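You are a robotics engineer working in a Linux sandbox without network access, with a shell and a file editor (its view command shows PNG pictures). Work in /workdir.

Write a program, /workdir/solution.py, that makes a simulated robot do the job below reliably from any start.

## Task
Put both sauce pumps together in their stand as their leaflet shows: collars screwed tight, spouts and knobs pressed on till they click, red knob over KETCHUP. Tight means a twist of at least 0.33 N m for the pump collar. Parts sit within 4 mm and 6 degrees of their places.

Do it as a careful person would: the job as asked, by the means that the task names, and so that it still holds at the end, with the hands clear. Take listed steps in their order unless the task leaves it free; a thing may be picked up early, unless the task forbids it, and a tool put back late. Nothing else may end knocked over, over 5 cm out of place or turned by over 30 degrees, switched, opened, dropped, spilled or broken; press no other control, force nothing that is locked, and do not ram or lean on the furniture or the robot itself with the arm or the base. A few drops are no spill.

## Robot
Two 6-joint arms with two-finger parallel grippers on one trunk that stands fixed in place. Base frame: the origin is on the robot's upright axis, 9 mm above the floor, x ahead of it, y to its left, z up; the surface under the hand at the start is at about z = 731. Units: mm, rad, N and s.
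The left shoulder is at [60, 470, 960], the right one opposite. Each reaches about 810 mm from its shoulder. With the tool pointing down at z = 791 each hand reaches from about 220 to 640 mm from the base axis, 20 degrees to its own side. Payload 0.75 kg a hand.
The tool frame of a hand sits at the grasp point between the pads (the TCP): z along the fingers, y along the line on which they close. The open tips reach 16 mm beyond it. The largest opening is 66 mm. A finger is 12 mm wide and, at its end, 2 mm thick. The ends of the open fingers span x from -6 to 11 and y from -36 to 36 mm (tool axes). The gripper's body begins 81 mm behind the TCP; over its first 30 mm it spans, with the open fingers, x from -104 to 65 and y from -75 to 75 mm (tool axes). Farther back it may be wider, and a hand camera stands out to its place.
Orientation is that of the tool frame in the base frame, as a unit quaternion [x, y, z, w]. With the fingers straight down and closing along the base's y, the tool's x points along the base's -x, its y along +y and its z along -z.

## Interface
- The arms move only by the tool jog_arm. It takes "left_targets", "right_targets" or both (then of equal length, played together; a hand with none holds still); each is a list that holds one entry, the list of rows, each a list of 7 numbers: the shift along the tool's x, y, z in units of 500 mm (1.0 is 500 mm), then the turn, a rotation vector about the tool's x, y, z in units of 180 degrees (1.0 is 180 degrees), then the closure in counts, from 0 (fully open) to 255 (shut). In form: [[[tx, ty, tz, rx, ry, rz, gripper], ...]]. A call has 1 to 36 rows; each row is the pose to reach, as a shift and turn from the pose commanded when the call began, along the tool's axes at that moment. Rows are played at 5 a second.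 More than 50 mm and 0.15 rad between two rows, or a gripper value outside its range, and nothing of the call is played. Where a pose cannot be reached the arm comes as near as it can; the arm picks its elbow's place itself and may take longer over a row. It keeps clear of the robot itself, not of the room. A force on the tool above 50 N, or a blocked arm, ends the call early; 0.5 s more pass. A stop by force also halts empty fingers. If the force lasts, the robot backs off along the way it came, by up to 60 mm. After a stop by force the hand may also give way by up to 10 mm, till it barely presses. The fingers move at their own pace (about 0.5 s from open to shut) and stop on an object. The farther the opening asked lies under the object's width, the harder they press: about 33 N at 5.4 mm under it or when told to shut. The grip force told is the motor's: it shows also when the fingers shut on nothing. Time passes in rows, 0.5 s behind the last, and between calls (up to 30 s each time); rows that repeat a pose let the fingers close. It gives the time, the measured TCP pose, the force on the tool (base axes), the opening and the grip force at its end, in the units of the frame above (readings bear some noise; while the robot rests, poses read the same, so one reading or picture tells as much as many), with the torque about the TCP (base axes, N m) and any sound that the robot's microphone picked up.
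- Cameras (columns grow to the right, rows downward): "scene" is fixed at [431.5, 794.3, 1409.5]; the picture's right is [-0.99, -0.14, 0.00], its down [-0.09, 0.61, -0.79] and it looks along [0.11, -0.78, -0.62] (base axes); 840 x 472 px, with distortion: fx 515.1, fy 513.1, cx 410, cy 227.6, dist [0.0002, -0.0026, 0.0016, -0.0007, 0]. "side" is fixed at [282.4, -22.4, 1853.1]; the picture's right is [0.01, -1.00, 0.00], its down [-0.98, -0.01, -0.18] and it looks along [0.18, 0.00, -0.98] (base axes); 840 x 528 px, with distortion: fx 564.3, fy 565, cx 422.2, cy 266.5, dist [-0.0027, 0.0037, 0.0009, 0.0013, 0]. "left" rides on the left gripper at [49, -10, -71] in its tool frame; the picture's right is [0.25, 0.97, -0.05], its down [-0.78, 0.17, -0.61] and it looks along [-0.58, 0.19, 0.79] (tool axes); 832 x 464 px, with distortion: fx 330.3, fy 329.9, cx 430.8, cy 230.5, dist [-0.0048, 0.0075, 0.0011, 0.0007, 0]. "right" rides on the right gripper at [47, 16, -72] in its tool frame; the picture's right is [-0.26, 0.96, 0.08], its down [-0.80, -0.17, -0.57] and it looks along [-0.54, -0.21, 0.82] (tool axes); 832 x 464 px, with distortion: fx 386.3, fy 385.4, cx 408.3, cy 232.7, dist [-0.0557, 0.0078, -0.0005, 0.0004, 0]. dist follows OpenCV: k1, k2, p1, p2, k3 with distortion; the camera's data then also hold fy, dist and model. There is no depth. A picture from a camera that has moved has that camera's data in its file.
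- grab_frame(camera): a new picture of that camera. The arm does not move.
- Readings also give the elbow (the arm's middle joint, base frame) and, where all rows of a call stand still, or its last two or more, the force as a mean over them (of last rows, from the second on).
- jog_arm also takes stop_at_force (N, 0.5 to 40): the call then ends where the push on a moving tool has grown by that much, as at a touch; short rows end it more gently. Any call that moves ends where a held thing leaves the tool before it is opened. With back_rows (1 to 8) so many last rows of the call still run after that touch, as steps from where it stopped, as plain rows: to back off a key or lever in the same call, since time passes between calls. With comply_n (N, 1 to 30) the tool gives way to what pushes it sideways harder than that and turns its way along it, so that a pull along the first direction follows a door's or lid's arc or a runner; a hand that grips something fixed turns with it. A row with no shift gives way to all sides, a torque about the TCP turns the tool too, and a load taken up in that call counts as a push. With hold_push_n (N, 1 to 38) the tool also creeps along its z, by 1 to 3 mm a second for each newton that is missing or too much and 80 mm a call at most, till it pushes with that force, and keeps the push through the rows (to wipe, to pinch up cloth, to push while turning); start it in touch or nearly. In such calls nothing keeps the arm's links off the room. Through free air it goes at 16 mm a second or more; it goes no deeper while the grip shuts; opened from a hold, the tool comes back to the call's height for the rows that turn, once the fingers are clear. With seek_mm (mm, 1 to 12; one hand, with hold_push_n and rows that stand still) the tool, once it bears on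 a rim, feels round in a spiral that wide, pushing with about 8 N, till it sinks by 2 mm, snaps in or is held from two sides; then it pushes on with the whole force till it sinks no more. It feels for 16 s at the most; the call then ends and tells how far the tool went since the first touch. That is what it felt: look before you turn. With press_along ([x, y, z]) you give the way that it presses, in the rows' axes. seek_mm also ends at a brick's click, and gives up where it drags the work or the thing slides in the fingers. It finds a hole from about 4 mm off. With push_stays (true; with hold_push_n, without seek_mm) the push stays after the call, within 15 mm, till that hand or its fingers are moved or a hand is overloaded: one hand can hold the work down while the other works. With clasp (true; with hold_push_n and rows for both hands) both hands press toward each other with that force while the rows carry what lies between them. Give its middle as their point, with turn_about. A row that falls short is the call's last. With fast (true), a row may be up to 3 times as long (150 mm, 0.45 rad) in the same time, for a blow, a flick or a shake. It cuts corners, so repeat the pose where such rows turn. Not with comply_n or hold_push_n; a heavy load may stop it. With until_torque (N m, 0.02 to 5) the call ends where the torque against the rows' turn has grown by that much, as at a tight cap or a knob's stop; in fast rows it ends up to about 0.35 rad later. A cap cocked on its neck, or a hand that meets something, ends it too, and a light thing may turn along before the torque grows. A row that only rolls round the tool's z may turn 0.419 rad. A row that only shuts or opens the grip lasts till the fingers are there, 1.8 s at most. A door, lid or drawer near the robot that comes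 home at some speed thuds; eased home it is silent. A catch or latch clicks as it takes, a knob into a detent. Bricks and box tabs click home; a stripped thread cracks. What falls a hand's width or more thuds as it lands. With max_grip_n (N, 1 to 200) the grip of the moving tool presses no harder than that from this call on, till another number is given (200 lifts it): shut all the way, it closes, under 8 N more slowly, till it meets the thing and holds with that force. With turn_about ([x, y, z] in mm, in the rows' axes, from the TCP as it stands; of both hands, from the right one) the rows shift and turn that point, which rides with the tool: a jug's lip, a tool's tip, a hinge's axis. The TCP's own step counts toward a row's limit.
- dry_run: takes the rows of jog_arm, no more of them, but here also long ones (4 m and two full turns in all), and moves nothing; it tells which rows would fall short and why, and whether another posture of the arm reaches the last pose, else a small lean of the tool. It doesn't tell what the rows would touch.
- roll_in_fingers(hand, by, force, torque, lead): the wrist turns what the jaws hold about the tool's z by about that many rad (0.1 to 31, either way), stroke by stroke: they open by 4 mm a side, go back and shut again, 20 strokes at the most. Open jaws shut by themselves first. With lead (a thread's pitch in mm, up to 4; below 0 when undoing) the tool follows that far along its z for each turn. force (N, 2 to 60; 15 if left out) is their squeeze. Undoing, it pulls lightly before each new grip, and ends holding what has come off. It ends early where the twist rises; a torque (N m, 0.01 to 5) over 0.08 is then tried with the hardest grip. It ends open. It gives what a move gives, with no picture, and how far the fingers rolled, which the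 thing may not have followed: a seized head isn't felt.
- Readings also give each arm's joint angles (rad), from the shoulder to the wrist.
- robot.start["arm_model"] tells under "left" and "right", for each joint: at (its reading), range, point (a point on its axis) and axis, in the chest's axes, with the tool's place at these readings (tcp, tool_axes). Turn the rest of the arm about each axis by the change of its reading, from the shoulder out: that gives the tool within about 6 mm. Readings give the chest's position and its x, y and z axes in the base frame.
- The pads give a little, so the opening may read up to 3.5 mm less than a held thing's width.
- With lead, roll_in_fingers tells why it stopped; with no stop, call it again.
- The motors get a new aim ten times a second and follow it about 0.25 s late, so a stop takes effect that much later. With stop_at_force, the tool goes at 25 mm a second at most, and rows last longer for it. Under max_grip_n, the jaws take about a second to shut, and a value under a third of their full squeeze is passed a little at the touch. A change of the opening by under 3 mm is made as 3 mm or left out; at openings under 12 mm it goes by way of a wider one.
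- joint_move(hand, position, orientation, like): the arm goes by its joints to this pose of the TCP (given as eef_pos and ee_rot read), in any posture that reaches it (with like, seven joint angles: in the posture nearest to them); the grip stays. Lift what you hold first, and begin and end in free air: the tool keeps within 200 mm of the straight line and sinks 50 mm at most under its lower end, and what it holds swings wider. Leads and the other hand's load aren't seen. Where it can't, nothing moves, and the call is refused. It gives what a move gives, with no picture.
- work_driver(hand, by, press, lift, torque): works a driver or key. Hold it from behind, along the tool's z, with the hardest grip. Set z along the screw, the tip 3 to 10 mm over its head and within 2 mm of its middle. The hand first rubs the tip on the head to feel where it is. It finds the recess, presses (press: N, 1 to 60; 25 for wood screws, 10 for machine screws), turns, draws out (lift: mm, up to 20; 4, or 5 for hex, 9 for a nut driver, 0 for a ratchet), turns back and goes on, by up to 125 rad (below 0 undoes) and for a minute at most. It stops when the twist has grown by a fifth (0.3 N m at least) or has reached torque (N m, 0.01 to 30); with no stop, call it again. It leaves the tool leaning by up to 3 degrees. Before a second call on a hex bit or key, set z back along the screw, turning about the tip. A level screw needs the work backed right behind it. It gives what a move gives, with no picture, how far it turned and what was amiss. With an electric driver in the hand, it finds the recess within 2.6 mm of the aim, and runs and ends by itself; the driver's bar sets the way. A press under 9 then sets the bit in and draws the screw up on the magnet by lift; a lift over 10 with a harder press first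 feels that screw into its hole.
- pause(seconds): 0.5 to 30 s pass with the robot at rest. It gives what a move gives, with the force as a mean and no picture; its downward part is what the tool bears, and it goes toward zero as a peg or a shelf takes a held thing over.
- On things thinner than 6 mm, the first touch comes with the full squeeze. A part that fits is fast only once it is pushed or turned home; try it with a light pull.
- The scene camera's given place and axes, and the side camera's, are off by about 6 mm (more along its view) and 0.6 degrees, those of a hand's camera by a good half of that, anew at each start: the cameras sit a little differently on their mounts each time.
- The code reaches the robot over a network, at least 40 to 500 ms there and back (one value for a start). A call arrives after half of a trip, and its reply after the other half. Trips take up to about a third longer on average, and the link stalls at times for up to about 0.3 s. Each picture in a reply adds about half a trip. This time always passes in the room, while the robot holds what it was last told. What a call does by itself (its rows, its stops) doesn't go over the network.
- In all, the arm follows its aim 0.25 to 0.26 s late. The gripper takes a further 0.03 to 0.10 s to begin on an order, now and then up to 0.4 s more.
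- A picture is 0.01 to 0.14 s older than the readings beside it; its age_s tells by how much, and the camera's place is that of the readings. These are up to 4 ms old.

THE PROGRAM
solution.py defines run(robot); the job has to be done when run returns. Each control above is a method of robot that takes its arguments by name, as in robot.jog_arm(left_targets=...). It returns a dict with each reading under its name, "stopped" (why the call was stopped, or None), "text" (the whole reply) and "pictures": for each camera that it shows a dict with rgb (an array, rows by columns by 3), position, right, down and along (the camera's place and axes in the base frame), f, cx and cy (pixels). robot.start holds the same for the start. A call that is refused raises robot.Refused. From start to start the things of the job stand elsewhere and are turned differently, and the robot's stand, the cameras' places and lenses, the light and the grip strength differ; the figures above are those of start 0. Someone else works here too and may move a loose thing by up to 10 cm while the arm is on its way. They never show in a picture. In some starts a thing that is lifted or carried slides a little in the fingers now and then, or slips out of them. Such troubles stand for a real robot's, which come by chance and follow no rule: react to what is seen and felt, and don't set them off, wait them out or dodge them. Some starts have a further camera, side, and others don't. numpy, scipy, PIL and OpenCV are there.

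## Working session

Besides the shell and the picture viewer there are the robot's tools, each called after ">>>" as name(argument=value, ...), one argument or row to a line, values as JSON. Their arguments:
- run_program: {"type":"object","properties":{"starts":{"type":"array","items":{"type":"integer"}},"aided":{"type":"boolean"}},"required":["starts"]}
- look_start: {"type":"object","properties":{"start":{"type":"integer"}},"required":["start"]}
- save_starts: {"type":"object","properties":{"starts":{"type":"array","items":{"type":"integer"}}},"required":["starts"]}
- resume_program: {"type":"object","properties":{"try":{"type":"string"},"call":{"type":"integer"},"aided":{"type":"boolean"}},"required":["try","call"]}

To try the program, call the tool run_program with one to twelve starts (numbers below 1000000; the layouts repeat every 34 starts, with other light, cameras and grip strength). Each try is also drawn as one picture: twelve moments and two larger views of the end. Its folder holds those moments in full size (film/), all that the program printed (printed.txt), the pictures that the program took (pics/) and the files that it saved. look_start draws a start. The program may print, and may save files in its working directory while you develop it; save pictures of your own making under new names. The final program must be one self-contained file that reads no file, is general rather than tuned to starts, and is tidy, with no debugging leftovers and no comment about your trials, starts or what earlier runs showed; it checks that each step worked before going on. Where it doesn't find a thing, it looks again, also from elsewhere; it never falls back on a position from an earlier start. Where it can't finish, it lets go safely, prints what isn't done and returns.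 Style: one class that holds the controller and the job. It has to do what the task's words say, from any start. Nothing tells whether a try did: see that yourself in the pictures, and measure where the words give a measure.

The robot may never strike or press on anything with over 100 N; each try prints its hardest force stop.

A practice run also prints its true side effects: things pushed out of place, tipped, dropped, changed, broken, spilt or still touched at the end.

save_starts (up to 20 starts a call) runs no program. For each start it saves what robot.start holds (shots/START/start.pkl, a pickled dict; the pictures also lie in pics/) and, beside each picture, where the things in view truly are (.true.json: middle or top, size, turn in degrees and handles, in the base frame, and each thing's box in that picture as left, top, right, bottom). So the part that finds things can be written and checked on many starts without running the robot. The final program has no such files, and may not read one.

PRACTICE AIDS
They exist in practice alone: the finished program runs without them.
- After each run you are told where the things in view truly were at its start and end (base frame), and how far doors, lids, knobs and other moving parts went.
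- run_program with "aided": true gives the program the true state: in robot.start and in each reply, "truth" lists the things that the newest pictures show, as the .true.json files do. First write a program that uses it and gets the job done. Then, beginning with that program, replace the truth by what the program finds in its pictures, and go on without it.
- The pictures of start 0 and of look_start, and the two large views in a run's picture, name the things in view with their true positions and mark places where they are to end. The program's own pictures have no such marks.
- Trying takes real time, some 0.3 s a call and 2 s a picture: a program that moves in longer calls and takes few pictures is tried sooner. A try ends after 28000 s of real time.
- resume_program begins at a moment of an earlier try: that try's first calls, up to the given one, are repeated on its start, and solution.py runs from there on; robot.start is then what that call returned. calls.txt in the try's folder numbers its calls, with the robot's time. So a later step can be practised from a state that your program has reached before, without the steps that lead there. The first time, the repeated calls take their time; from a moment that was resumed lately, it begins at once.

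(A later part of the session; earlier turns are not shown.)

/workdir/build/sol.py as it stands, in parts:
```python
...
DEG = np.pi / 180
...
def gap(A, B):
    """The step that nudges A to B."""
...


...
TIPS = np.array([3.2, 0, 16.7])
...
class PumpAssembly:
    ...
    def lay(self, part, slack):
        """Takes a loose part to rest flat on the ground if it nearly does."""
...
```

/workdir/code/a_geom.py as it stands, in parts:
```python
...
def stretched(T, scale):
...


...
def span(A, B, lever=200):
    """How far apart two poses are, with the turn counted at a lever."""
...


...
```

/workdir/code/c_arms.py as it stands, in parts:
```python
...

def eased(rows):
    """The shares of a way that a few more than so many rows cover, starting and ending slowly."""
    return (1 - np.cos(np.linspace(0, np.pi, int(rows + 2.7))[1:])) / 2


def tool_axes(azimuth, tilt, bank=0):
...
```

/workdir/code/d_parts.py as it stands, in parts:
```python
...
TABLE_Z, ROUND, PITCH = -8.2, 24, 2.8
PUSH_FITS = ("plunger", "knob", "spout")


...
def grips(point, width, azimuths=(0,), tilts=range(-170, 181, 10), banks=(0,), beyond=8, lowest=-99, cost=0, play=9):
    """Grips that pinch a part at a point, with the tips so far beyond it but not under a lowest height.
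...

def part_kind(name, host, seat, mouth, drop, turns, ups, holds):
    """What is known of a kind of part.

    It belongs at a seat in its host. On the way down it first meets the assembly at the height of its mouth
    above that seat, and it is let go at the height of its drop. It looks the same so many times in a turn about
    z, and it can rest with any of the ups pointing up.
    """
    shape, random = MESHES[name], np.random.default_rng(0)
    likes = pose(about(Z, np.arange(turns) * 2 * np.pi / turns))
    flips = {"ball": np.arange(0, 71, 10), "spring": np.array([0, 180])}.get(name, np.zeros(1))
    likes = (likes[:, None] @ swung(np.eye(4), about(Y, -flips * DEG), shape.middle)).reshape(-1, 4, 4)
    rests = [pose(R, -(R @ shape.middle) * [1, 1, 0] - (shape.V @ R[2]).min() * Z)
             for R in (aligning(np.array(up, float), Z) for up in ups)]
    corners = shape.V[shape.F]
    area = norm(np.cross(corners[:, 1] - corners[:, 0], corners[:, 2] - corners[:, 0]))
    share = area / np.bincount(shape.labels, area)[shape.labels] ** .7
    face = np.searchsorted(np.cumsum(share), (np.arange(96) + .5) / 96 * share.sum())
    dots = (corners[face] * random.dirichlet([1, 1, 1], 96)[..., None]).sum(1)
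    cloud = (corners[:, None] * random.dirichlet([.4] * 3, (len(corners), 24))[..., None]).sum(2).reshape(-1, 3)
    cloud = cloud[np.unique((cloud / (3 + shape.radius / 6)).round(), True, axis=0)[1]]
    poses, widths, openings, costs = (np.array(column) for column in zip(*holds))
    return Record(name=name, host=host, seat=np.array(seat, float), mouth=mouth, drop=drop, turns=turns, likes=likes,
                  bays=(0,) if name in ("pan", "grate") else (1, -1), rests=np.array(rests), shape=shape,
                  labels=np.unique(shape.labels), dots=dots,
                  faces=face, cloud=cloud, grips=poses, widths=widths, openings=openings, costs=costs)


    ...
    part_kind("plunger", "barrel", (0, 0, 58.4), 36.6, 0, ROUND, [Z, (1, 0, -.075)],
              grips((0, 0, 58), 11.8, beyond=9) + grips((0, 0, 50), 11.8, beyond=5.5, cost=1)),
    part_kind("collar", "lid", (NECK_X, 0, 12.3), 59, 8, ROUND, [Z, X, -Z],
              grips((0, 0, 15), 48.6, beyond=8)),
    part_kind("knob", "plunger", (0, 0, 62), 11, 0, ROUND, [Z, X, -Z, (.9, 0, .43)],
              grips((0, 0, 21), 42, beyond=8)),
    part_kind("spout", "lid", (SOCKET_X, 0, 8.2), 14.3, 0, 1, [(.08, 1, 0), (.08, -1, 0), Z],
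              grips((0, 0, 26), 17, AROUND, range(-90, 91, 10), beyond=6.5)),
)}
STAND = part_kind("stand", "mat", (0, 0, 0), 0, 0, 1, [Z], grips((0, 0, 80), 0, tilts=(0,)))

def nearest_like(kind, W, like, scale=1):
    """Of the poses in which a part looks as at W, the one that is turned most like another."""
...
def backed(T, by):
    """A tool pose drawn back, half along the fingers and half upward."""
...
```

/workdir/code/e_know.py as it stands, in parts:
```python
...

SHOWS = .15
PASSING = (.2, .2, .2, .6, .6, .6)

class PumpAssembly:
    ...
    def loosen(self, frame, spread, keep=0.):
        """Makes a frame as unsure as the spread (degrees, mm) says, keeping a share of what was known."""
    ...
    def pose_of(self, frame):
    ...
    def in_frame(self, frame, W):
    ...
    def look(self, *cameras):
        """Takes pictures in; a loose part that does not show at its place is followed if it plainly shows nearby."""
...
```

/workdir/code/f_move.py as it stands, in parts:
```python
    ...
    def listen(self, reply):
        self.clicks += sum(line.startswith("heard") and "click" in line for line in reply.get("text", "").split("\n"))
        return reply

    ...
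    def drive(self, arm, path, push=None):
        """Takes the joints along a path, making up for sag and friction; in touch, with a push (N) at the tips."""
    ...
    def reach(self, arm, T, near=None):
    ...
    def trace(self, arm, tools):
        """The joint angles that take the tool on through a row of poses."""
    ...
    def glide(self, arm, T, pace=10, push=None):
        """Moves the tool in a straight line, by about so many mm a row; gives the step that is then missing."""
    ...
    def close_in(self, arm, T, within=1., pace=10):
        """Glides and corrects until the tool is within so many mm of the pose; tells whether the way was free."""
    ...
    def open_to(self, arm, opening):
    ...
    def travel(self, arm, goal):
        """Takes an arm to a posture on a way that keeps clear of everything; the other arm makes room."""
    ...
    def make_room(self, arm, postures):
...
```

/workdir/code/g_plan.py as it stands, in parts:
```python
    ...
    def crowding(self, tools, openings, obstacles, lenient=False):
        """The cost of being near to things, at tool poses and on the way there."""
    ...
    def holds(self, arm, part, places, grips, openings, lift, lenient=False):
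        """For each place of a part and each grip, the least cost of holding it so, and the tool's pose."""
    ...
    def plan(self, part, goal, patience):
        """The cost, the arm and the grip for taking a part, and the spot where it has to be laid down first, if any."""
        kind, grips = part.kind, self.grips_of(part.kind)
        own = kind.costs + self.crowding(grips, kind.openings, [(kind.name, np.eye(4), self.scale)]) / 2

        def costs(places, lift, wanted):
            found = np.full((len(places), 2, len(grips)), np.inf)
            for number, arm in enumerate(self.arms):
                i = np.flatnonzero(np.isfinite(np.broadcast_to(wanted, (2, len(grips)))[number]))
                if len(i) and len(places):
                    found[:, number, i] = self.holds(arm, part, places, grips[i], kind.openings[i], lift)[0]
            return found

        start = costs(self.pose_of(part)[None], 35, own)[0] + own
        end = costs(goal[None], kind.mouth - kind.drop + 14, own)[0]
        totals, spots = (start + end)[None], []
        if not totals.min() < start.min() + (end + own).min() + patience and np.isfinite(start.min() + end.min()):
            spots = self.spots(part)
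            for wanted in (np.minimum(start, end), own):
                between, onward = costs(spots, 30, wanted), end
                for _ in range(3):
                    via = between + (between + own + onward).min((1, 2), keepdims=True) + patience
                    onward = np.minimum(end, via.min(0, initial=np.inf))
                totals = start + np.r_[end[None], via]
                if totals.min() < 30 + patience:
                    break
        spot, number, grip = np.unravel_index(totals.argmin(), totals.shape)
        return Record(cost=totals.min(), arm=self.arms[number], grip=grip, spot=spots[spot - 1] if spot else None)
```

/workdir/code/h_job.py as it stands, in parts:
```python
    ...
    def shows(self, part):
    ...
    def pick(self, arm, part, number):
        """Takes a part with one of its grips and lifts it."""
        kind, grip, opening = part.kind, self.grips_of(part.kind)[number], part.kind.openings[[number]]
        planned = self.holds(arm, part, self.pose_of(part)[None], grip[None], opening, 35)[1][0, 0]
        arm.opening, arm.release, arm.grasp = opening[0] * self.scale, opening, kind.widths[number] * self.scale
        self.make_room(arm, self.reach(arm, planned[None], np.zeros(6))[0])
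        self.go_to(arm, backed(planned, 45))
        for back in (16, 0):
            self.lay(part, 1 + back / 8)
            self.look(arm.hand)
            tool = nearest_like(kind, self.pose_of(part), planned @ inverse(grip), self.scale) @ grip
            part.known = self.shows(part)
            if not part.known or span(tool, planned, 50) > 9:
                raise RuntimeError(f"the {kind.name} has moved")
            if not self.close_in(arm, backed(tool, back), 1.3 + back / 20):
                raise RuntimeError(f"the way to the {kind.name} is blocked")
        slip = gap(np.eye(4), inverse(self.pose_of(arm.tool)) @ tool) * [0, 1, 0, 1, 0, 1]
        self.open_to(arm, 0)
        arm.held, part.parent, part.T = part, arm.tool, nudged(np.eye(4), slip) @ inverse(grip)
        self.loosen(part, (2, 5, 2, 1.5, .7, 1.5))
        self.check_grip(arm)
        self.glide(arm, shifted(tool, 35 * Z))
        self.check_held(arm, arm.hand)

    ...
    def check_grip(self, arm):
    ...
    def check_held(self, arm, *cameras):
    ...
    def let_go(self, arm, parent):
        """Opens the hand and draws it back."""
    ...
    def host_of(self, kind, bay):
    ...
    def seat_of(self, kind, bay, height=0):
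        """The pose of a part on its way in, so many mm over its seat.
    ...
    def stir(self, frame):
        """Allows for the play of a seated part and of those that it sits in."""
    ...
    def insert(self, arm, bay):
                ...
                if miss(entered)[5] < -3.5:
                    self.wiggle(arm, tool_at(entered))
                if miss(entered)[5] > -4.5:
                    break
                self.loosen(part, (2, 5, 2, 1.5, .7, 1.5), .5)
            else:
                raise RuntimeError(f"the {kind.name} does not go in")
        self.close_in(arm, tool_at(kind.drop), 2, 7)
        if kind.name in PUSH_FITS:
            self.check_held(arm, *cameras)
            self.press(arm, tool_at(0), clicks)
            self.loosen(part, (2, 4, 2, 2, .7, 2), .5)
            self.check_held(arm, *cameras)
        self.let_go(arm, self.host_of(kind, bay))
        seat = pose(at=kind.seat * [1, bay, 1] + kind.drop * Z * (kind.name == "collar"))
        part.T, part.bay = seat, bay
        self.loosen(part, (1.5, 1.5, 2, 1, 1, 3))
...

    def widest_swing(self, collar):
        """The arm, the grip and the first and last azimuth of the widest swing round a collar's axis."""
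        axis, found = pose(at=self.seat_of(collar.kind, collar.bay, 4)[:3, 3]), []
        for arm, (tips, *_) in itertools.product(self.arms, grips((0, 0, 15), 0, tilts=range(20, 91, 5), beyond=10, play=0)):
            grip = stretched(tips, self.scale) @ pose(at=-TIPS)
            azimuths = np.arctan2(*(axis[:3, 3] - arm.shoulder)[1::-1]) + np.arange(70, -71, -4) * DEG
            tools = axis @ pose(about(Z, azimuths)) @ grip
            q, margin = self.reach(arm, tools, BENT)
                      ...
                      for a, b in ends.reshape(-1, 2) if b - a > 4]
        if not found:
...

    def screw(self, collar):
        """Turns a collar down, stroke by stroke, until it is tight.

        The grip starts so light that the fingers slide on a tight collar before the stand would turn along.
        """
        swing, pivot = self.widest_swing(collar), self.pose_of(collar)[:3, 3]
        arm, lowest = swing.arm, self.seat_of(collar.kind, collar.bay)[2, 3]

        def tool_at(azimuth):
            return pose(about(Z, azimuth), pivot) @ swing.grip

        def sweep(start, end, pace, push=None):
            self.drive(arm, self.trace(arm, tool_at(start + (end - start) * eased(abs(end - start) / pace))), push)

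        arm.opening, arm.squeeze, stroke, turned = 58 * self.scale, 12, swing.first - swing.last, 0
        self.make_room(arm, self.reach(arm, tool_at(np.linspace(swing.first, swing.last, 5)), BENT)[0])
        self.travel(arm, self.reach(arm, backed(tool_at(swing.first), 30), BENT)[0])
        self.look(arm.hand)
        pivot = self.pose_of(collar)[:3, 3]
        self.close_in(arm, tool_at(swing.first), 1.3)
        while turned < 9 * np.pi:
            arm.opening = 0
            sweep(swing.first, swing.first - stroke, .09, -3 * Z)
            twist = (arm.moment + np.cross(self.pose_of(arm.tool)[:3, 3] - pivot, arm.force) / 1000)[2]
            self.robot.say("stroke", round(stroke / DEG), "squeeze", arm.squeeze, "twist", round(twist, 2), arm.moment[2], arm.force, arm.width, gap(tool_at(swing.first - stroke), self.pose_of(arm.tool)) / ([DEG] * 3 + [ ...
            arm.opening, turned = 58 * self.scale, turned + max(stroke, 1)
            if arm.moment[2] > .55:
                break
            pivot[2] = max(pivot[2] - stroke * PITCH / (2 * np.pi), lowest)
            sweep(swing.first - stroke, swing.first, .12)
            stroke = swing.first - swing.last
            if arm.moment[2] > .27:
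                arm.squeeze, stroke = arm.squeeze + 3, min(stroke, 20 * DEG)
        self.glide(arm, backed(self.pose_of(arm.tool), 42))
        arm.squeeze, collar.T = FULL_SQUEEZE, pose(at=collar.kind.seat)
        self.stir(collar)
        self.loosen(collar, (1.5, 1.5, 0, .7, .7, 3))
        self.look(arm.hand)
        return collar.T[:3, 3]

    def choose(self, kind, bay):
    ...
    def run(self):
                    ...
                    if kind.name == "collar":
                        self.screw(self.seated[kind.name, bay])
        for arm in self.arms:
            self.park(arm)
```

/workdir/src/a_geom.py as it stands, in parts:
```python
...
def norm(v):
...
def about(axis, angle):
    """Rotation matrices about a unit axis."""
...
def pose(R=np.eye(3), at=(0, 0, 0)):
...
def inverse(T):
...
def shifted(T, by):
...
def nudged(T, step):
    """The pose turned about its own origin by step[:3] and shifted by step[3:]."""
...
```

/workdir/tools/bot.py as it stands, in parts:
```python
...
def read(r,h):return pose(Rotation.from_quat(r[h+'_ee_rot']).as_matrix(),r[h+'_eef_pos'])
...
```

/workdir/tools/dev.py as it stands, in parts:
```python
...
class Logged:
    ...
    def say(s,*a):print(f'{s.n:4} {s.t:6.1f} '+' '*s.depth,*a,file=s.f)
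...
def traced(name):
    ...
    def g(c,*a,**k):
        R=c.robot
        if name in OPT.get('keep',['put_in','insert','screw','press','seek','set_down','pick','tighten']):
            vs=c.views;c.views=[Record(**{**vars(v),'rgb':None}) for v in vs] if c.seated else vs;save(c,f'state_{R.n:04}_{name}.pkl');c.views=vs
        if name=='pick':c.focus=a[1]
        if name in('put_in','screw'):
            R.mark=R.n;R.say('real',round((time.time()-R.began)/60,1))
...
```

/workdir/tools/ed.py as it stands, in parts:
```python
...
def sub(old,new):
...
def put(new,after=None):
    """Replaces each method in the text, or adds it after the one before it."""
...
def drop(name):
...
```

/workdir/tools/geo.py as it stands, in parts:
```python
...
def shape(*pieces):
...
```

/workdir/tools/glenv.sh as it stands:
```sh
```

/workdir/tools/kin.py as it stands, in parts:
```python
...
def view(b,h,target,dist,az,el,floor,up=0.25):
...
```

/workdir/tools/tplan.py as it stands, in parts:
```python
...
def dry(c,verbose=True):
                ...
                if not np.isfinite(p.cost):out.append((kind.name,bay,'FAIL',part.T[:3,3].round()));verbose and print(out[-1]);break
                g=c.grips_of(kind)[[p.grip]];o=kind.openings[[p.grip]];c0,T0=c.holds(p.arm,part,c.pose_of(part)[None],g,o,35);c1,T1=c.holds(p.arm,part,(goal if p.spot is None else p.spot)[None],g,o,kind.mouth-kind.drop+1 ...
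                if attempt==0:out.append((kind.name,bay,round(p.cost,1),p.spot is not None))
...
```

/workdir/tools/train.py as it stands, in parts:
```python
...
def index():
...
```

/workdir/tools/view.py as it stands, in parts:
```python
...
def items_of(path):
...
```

```bash
cd /workdir && . tools/env.sh && python - <<'E'
import view,numpy as np
last={}
for n,name,k,r in view.items_of('runs/017_start20/calls.pkl'):
    if name=='jog_arm' and 'right_targets' in k and (539<n<590 or 620<n<648):
        c=[t for t in r['truth'] if 'collar' in t['name'] and t['centre'][2]>800 and (t['centre'][1]>-90)==(n<600)]
        if k['right_targets'][0][-1][6]==255 or n>630:print(n,*(c[0]['centre']+[c[0]['yaw'],c[0]['tilt']] if c else []),r['right_moment'][2],r['right_grasp_force'],r['right_gripper_width'],round(r['time']),end=' | ')
E
ls -la --time-style=full-iso runs/017_start20/ | head -30 | awk '{print $7,$9}' | cut -c1-8,19- | tr '\n' ' '; cat runs/017_start20/printed.txt | tail -5; tr_ 017_20 660 690 170 | cut -c1-140
```

```text
541 602.0 -31.0 871.0 -30.0 0 0.04 10.1 46.6 746 | 543 602.0 -32.0 870.0 -98.0 0 0.13 10.1 46.6 755 | 545 601.0 -32.0 870.0 -166.0 0 -0.01 9.2 45.5 765 | 547 601.0 -33.0 869.0 128.0 0 0.01 10.2 45.5 775 | 549 601.0 -34.0 869.0 65.0 0 0.06 9.9 45.9 784 | 551 601.0 -34.0 868.0 -3.0 0 0.11 9.9 46.6 794 | 553 601.0 -33.0 868.0 -71.0 0 0.04 9.6 45.9 805 | 555 602.0 -33.0 867.0 -139.0 0 -0.05 9.5 45.5 815 | 557 601.0 -34.0 867.0 156.0 0 0.04 9.5 45.5 825 | 559 602.0 -33.0 866.0 89.0 0 0.03 9.6 46.6 835 | 561 602.0 -33.0 866.0 21.0 0 0.04 9.9 45.9 844 | 563 602.0 -34.0 865.0 -47.0 0 0.06 9.8 45.5 854 | 565 602.0 -33.0 865.0 -111.0 0 -0.02 9.8 45.5 863 | 567 603.0 -34.0 864.0 -167.0 0 0.15 10.0 45.5 873 | 569 600.0 -36.0 864.0 -168.0 0 0.11 10.2 45.1 883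 | 571 601.0 -35.0 864.0 -168.0 0 0.18 9.3 45.1 893 | 573 600.0 -36.0 864.0 -168.0 0 0.22 10.6 45.1 903 | 575 600.0 -36.0 864.0 -168.0 0 0.18 9.8 45.1 913 | 577 600.0 -36.0 864.0 -168.0 0 0.17 10.1 45.1 923 | 579 601.0 -35.0 864.0 -170.0 0 0.17 10.4 45.1 933 | 581 600.0 -36.0 864.0 -169.0 0 0.17 10.1 45.1 943 | 583 599.0 -36.0 864.0 -169.0 0 0.21 10.0 45.1 954 | 585 600.0 -36.0 864.0 -169.0 0 0.17 9.8 45.1 963 | 587 600.0 -36.0 864.0 -169.0 0 0.17 10.2 45.1 973 | 623 0.1 9.4 45.1 1040 | 625 0.17 9.7 46.6 1054 | 627 0.03 9.5 46.2 1071 | 629 0.17 9.2 45.5 1087 | 631 0.15 9.7 46.6 1102 | 632 -0.08 0.1 55.9 1110 | 633 0.15 9.8 46.2 1118 | 634 -0.07 0.0 56.2 1126 | 635 0.21 10.2 45.9 1133 | 636 -0.04 0.1 55.9 1141 | 637 0.07 7.7 23.7 1149 | 638 -0.01 0.1 55.9 1156 | 639 0.18 9.0 38.5 1165 | 640 -0.02 0.0 55.9 1172 | 641 0.32 10.1 38.5 1180 | 642 -0.12 0.4 55.9 1188 | 643 0.19 9.9 38.5 1196 | 644 -0.03 0.2 55.9 1203 | 645 0.27 8.7 39.2 1211 | 646 -0.12 0.3 56.2 1218 | 647 -0.01 0.1 56.2 1220 |   15:51:17 . 15:00:12 .. 15:49:44 calls.pkl 00:00:00 calls.txt 15:09:41 code.py.txt 15:51:17 film 00:00:00 film.png 15:49:33 looks.pkl 15:49:32 pics 15:49:44 printed.txt 15:00:12 solution.py 15:09:41 state_0428_pick.pkl 15:09:41 state_0428_put_in.pkl 15:10:00 state_0437_insert.pkl 15:10:37 state_0448_press.pkl 15:12:33 state_0466_pick.pkl 15:12:33 state_0466_put_in.pkl 15:12:51 state_0474_insert.pkl 15:13:25 state_0485_press.pkl 15:15:21 state_0503_pick.pkl 15:15:20 state_0503_put_in.pkl 15:15:43 state_0512_insert.pkl 15:16:53 state_0536_screw.pkl 15:30:25 state_0590_pick.pkl 15:30:24 state_0590_put_in.pkl 15:30:44 state_0598_insert.pkl 15:31:49 state_0618_screw.pkl 15:44:47 state_0648_pick.pkl 15:44:47 state_0648_put_in.pkl knob: the knob is not in the grip
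dev limit
calls 733 time 1344 cpu 38 seated 16
660 look R L stand 0.46 sta1:0.17 pan23:0.00 gra24:0.06 plu33:0.39 plu34:0.59 col35:0.30 kno39:0.60 held [603.6 -41.4 927.1] tilt 0.4 yaw 37
660 find stand#1 0.00 [580. -94.4 748.4] tilt 0.1 yaw -7.2 
661 glide R [597.5 -49.5 941.3] t38 a37 err [0.6 0.8 -1.4] [-0.1 0.1 -0. ] F [12.7 11.3 -0.8] Mz -0.04 w 38.9
662 glide R [597.5 -49.5 941.3] t38 a37 err [0. 0.2 -0.5] [-0.1 0.1 -0. ] F [10.4 8.2 0.6] Mz 0.01 w 38.9
664 look R L stand 0.53 sta1:0.35 pan23:0.18 gra24:0.42 spo32:0.46 plu34:0.40 col35:0.15 kno39:0.50 held [599.9 -47.1 911.1] tilt 0.4 yaw 37
665 glide R [597.8 -51.8 941. ] t38 a37 err [0.2 1.1 -0.1] [0.2 -0.1 -0. ] F [11.9 10.3 -0.3] Mz -0.07 w 38.9
666 glide R [597.8 -51.8 941. ] t38 a37 err [0.1 -0.2 -0.4] [-0.1 -0. -0.1] F [11.3 8. -1.1] Mz 0.03 w 38.9
668 look R L stand 0.49 sta1:0.22 pan23:0.00 gra24:0.13 col35:0.18 kno39:0.53 held [600.2 -50. 910.9] tilt 0.1 yaw 37.7
669 glide R [597.8 -51.8 930.4] t39 a37 err [-0.1 0.6 1.9] [0.3 -0.2 -0.1] F [1.4 1.8 2.9] Mz -0.03 w 38.9
670 glide R [597.8 -51.8 926.6] t39 a37 err [-0.4 0.2 1.1] [0.1 -0. 0.1] F [1.6 1. 2.5] Mz -0.05 w 38.9
672 look R L stand 0.46 sta1:0.23 pan23:0.00 gra24:0.11 col35:0.25 kno39:0.47 held [599.8 -49.8 898. ] tilt 0.3 yaw 37.9
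672 press R [597.8 -51.7 926.6] t39 a37 0
673 glide R [597.8 -51.7 927.5] t39 a37 err [-0.9 0.1 -2.3] [-0. 0.3 0. ] F [-8.4 -5.9 5.1] Mz -0.01 w 38.9 [-0. -0. -6.]
674 glide R [597.8 -51.7 925.2] t39 a37 err [-0.7 0.4 -0.2] [0.1 0.2 0.1] F [-1.4 -2.2 8.1] Mz -0.04 w 38.9 [-0. -0. -9.]
675 glide R [597.8 -51.7 925. ] t39 a37 err [-0.1 0.6 -0.3] [-0. 0.1 0.2] F [-4.9 -4.7 13.4] Mz 0.03 w 38.9 [-0. -0. -12.]
676 glide R [597.8 -51.7 924.7] t39 a37 err [-1.7 -1. -0.2] [-0.1 0.2 0.1] F [8.3 7.3 12.1] Mz -0.02 w 38.9 [-0. -0. -15.]
677 glide R [597.8 -51.7 924.5] t39 a37 err [-0.8 0.4 -0.7] [-0. 0.1 0.2] F [-7.1 -4.9 18.1] Mz 0.0 w 38.9 [-0. -0. -18.]
678 glide R [597.8 -51.7 923.8] t39 a37 err [-0.7 0.5 -0.1] [-0.2 0.2 0.2] F [1.7 1.8 22.8] Mz 0.02 w 38.9 [-0. -0. -21.]
679 glide R [597.8 -51.7 923.7] t39 a37 err [-1.6 -0.4 -0.3] [-0.4 0.5 0.2] F [4.5 4.2 21.6] Mz 0.03 w 38.9 [-0. -0. -24.]
680 !! None heard: snap
680 glide R [597.8 -51.7 923.4] t39 a37 err [-1.5 -0.3 -1.2] [-0.3 0.4 0.1] F [6. 5.6 28.9] Mz 0.01 w 38.9 [-0. -0. -27.]
681 glide R [597.8 -51.7 922.2] t39 a37 err [-2.1 -0.9 -2.4] [-0.5 0.6 -0.1] F [-3.8 -1.9 29.5] Mz -0.04 w 38.9 [-0. -0. -30.]
682 glide R [597.8 -51.7 919.8] t39 a37 err [-3. -1.1 -2.8] [-0.5 1. 0.1] F [4.9 4.3 35.2] Mz -0.01 w 38.9 [-0. -0. -33.]
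683 glide R [597.8 -51.7 917. ] t39 a37 err [-7. -3.9 -22.1] [-2. 2.6 0. ] F [-5.5 -3.2 31.3] Mz -0.01 w 34.0 [-0. -0. -36.]
684 glide R [597.8 -51.7 894.9] t39 a37 err [-0.8 -1.3 1.4] [0.1 0.2 -0. ] F [0.8 0.5 3.5] Mz -0.01 w 33.7 [0. 0. 0.]
684 xx insert RuntimeError('the knob is not in the grip')
684 let_go R mat
685 open_to R 57.93 -> 57.7
686 glide R [587.2 -62.7 932.9] t38 a37 err [0.8 -0.5 -0.5] [-0.2 -0.1 -0.1] F [10.7 7.9 -1.9] Mz 0.04 w 57.7
686 seek knob#39
688 look scene side stand 0.49 sta1:0.18 pan23:0.05 gra24:0.04 lid27:0.24 spo31:0.28 spo32:0.29 plu34:0.09 col35:0.55
688 find stand#1 0.00 [578.9 -95.5 748.4] tilt 0.1 yaw -7.5 
688 watch R [599.4 -51. 748.5] rise=65 nearest=300
689 travel R [485.5 -114.5 907.3] t3 a-142 err [0.4 -0.8 -0.3] 
690 look R stand 0.26 sta1:0.08 pan23:0.07 gra24:0.25 lid27:0.29 lid28:0.44
690 find stand#1 0.00 [583. -94.4 748.3] tilt 0.1 yaw -8.6 
690 find knob#39 0.00 [599.4 -51. 748.5] tilt 0.1 yaw 160.7 
690 look_round right
690 watch R [406.8 -142.1 778.3] rise=65 nearest=280
```

```bash
cd /workdir && . tools/env.sh
python tools/truth.py 017_20 knob 669 686; python - <<'E'
from ed import *
sub('''def part_kind(name, host, seat, mouth, drop, turns, ups, holds):''','''def part_kind(name, host, seat, mouth, drop, turns, ups, holds, pushes=()):''')
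sub('''    z, and it can rest with any of the ups pointing up.
''','''    z, and it can rest with any of the ups pointing up. It is carried with one of the holds; a push fit is then
    pressed home with one of the pushes.
''')
sub('''    poses, widths, openings, costs = (np.array(column) for column in zip(*holds))
''','''    holds, pushes = (Record(**dict(zip(("tips", "widths", "openings", "costs"), map(np.array, zip(*rows))))) if rows else None
                     for rows in (holds, pushes))
''')
sub('''                  labels=np.unique(shape.labels), dots=dots,
                  faces=face, cloud=cloud, grips=poses, widths=widths, openings=openings, costs=costs)''','''                  labels=np.unique(shape.labels), dots=dots, faces=face, cloud=cloud, holds=holds, pushes=pushes)''')
sub('[Z], grips((0, 0, 80), 0, tilts=(0,)))','[Z], ())')
sub('''beyond=5.5, cost=1)),''','''beyond=5.5, cost=1),
              grips((0, 0, 63), 11.8, beyond=9)),''')
sub('''(0, 0, 62), 11, 0''','''(0, 0, 60), 13, 2''')
sub('''              grips((0, 0, 21), 42, beyond=8)),''','''              grips((0, 0, 21), 42, beyond=8),
              grips((3, 0, 0), 0, tilts=range(10, 61, 10), beyond=0, lowest=31, play=0)),''')
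sub('''14.3, 0, 1, [(.08''','''14.3, 2, 1, [(.08''')
sub('''beyond=6.5)),
)}''','''beyond=6.5),
              sum((grips((4, 0, 0), 9.3, (azimuth,), range(10, 81, 10), beyond=0, lowest=34.5, cost=abs(azimuth) / 3, play=6)
                   for azimuth in range(-20, 21, 5)), [])),
)}''')
sub('\nPUSH_FITS = ("plunger", "knob", "spout")','')
sub('''sum(line.startswith("heard") and "click" in line for line in reply.get("text", "").split("\\n"))''','''any(sound in reply.get("text", "").partition("heard")[2] for sound in ("click", "snap"))''')
sub('''def eased(rows):
    """The shares of a way that a few more than so many rows cover, starting and ending slowly."""
    return (1 - np.cos(np.linspace(0, np.pi, int(rows + 2.7))[1:])) / 2''','''def eased(rows):
    """The shares of a way that a few more than so many rows cover, starting and ending slowly."""
    steps = np.arange(int(rows + 1.7)) + .5
    steps = np.minimum(steps, steps[::-1]).clip(None, 1.7)
    return np.cumsum(steps) / steps.sum()''')
put('''
    def grips_of(self, holds):
        return stretched(holds.tips, self.scale) @ pose(at=-TIPS)
''')
sub('''kind, grips = part.kind, self.grips_of(part.kind)
        own = kind.costs + self.crowding(grips, kind.openings,''','''kind, grips, openings = part.kind, self.grips_of(part.kind.holds), part.kind.holds.openings
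        own = kind.holds.costs + self.crowding(grips, openings,''')
sub('grips[i], kind.openings[i], lift)','grips[i], openings[i], lift)')
put('''
    def approach(self, arm, part, holds, number):
        """Brings the fingers round a part for one of its grips, by what the hand's camera sees; gives the tool's pose."""
        kind, grip, opening = part.kind, self.grips_of(holds)[number], holds.openings[[number]]
        planned = self.holds(arm, part, self.pose_of(part)[None], grip[None], opening, 35)[1][0, 0]
        arm.opening, arm.release, arm.grasp = opening[0] * self.scale, opening, holds.widths[number] * self.scale
        self.make_room(arm, self.reach(arm, planned[None], np.zeros(6))[0])
        self.travel(arm, self.reach(arm, backed(planned, 45), np.zeros(6))[0])
        for back in (16, 0):
            if part.bay is None:
                self.lay(part, 1 + back / 8)
            else:
                self.stir(part)
            self.look(arm.hand)
            tool = nearest_like(kind, self.pose_of(part), planned @ inverse(grip), self.scale) @ grip
            part.known = self.shows(part) or part.bay is not None
            if not part.known or span(tool, planned, 50) > 9:
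                raise RuntimeError(f"the {kind.name} has moved")
            if not self.close_in(arm, backed(tool, back), 1.3 + back / 12):
                raise RuntimeError(f"the way to the {kind.name} is blocked")
        return tool

    def pick(self, arm, part, number):
        """Takes a part with one of its grips and lifts it."""
        tool = self.approach(arm, part, part.kind.holds, number)
        slip = gap(np.eye(4), inverse(self.pose_of(arm.tool)) @ tool) * [0, 1, 0, 1, 0, 1]
        self.open_to(arm, 0)
        arm.held, part.parent = part, arm.tool
        part.T = nudged(np.eye(4), slip) @ inverse(self.grips_of(part.kind.holds)[number])
        self.loosen(part, (2, 5, 2, 1.5, .7, 1.5))
        self.check_grip(arm)
        self.glide(arm, shifted(tool, 35 * Z))
        self.check_held(arm, arm.hand)
''',after='go_to');drop('go_to')
s=open('code/h_job.py').read();a=s.index('        if kind.name in PUSH_FITS:');b=s.index('    def widest_swing')
s=s[:a]+'''        if kind.pushes:
            self.press(arm, tool_at(kind.drop), (7, 12, 17) if kind.name == "plunger" else (4, 8))
        self.let_go(arm, self.host_of(kind, bay))
        part.T = pose(at=kind.seat * [1, bay, 1] + kind.drop * Z * (kind.name == "collar" or bool(kind.pushes)))
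        part.snapped = self.clicks > clicks
        self.loosen(part, (1.5, 1.5, 2, 1, 1, 3))
        self.stir(part.parent)
        self.look(*cameras)
        return self.settle(part, bay)

    def settle(self, part, bay):
        """Takes a part to be put in if it lies at its seat."""
        kind, host = part.kind, self.host_of(part.kind, bay)
        seat = pose(at=kind.seat * [1, bay, 1])
        T = nearest_like(kind, self.in_frame(host, self.pose_of(part)), seat)
        part.T, part.parent, part.bay, self.seated[kind.name, bay] = T, host, bay, part
        return gap(seat, T) / ([DEG] * 3 + [1] * 3), part.fit

    def press(self, arm, home, forces):
        """Pushes the tool down, harder and harder, until a click is heard or it has got to a pose."""
        def height():
            return (self.pose_of(arm.tool) - home)[2, 3]

        clicks = self.clicks
        for force in forces:
            if self.clicks == clicks and height() > 0:
                self.glide(arm, shifted(home, height() * Z), push=-force * Z)
        self.glide(arm, shifted(home, height() * Z), push=0 * Z)

    def push_home(self, part):
        """Presses a push fit that has been put in until it is home: a plunger on its spring, the others with a click."""
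        kind, pushes, clicks = part.kind, part.kind.pushes, self.clicks
        if part.T[2, 3] - kind.seat[2] < 2 if kind.name == "plunger" else part.snapped:
            return
        costs = [self.holds(arm, part, self.pose_of(part)[None], self.grips_of(pushes), pushes.openings, 35)[0][0]
                 + pushes.costs for arm in self.arms]
        if not np.isfinite(np.min(costs)):
            raise RuntimeError(f"the {kind.name} cannot be reached")
        hand, number = np.unravel_index(np.argmin(costs), np.shape(costs))
        arm = self.arms[hand]
        tool = self.approach(arm, part, pushes, number)
        arm.opening = 0
        self.press(arm, shifted(tool, (kind.seat[2] - part.T[2, 3] - 8) * Z), (8, 16, 23, 29, 34, 38))
        arm.opening, part.snapped = arm.release[0] * self.scale, self.clicks > clicks
        self.glide(arm, backed(self.pose_of(arm.tool), 42))
        self.loosen(part, (1.5, 1.5, 1, .7, .7, 3))
        self.stir(part.parent)
        self.look(arm.hand)
        return self.settle(part, part.bay), part.snapped

'''+s[b:];open('code/h_job.py','w').write(s)
put('''
    def screw(self, collar):
        """Turns a collar down, stroke by stroke, until it is tight.

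        It is run down with so light a grip that the fingers slide at the thread's end, before the stand would turn along.
        When a stroke meets resistance, the full grip turns it by small steps and the twist is read after each.
        """
        swing, pivot = self.widest_swing(collar), self.pose_of(collar)[:3, 3]
        arm, lowest = swing.arm, self.seat_of(collar.kind, collar.bay)[2, 3]

        def tool_at(azimuth):
            return pose(about(Z, azimuth), pivot) @ swing.grip

        def sweep(start, end, squeeze=0):
            arm.opening, arm.squeeze = 0 if squeeze else 58 * self.scale, squeeze or FULL_SQUEEZE
            self.drive(arm, self.trace(arm, tool_at(start + (end - start) * eased(abs(end - start) / .115))),
                       -2 * Z if squeeze else None)
            self.robot.say("sweep", round((end - start) / DEG), squeeze, arm.moment[2], arm.force, arm.width, gap(tool_at(end), self.pose_of(arm.tool))[2:] / ([DEG] + [1] * 3))
            return arm.moment[2]

        def wrench(start):
            twists = []
            while len(twists) < (10 if max(twists, default=0) > .22 else 3) and max(twists, default=0) < TIGHT:
                twists.append(sweep(start, start - 2.5 * DEG, FULL_SQUEEZE))
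                start -= 2.5 * DEG
            return start, max(twists)

        arm.opening, turned, first, last = 58 * self.scale, 0, swing.first, swing.last
        self.make_room(arm, self.reach(arm, tool_at(np.linspace(first, last, 5)), BENT)[0])
        self.travel(arm, self.reach(arm, backed(tool_at(first), 30), BENT)[0])
        self.look(arm.hand)
        pivot = self.pose_of(collar)[:3, 3]
        self.close_in(arm, tool_at(first), 1.3)
        middle = np.clip(np.arctan2(*(pivot - arm.shoulder)[1::-1]), last + 15 * DEG, first - 10 * DEG)
        while turned < 9 * np.pi:
            twist, azimuth, turned = sweep(first, last, 12), last, turned + first - last
            pivot[2] = max(pivot[2] - (first - last) * PITCH / (2 * np.pi), lowest)
            if turned > 4.5 * np.pi and twist + norm(gap(tool_at(last), self.pose_of(arm.tool))[3:5]) / 30 > .19:
                sweep(last, middle + 10 * DEG)
                azimuth, twist = wrench(middle + 10 * DEG)
                if twist > .42:
                    break
            if turned + first - last > 4.5 * np.pi:
                first, last = min(first, middle + 36 * DEG), max(last, middle - 30 * DEG)
            sweep(azimuth, first)
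        arm.opening, arm.squeeze, collar.T = 58 * self.scale, FULL_SQUEEZE, pose(at=collar.kind.seat)
        self.glide(arm, backed(self.pose_of(arm.tool), 42))
        self.loosen(self.stand, (0, 0, 2, 3, 3, 0), .5)
        self.stir(collar)
        self.loosen(collar, (1.5, 1.5, 0, .7, .7, 3))
        self.look(arm.hand)
        return collar.T[:3, 3]
''')
sub('SHOWS = .15\n','SHOWS, TIGHT = .15, .6\n')
sub('''                        self.screw(self.seated[kind.name, bay])
''','''                        self.screw(self.seated[kind.name, bay])
                    if kind.pushes:
                        self.push_home(self.seated[kind.name, bay])
''')
s=open('tools/tplan.py').read().replace('c.grips_of(kind)','c.grips_of(kind.holds)').replace('kind.openings','kind.holds.openings');open('tools/tplan.py','w').write(s)
s=open('tools/dev.py').read().replace("'pick','tighten']","'pick','push_home']").replace("if name in('put_in','screw'):","if name in('put_in','screw','push_home'):").replace("if name=='pick':c.focus","if name=='approach':c.focus");open('tools/dev.py','w').write(s)
E
python tools/build.py; ls runs/017_start20/state_05*
```

```text
1645 lines 419615 bytes
runs/017_start20/state_0503_pick.pkl
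runs/017_start20/state_0503_put_in.pkl
runs/017_start20/state_0512_insert.pkl
runs/017_start20/state_0536_screw.pkl
runs/017_start20/state_0590_pick.pkl
runs/017_start20/state_0590_put_in.pkl
runs/017_start20/state_0598_insert.pkl
```

```bash
cd /workdir && . tools/env.sh && wc -l code/*.py && cat dev.json && cat solution.py
```

```text
  314 code/a_geom.py
   98 code/b_sight.py
  108 code/c_arms.py
  132 code/d_parts.py
  324 code/e_know.py
  214 code/f_move.py
   85 code/g_plan.py
  365 code/h_job.py
    5 code/z_end.py
 1645 total
{"states":["016_start20/state_0428_put_in.pkl"],"minutes":40,"patience":90}
import sys
sys.path[:0] = ['/workdir/tools']


def run(robot):
    import dev
    dev.run(robot)
```

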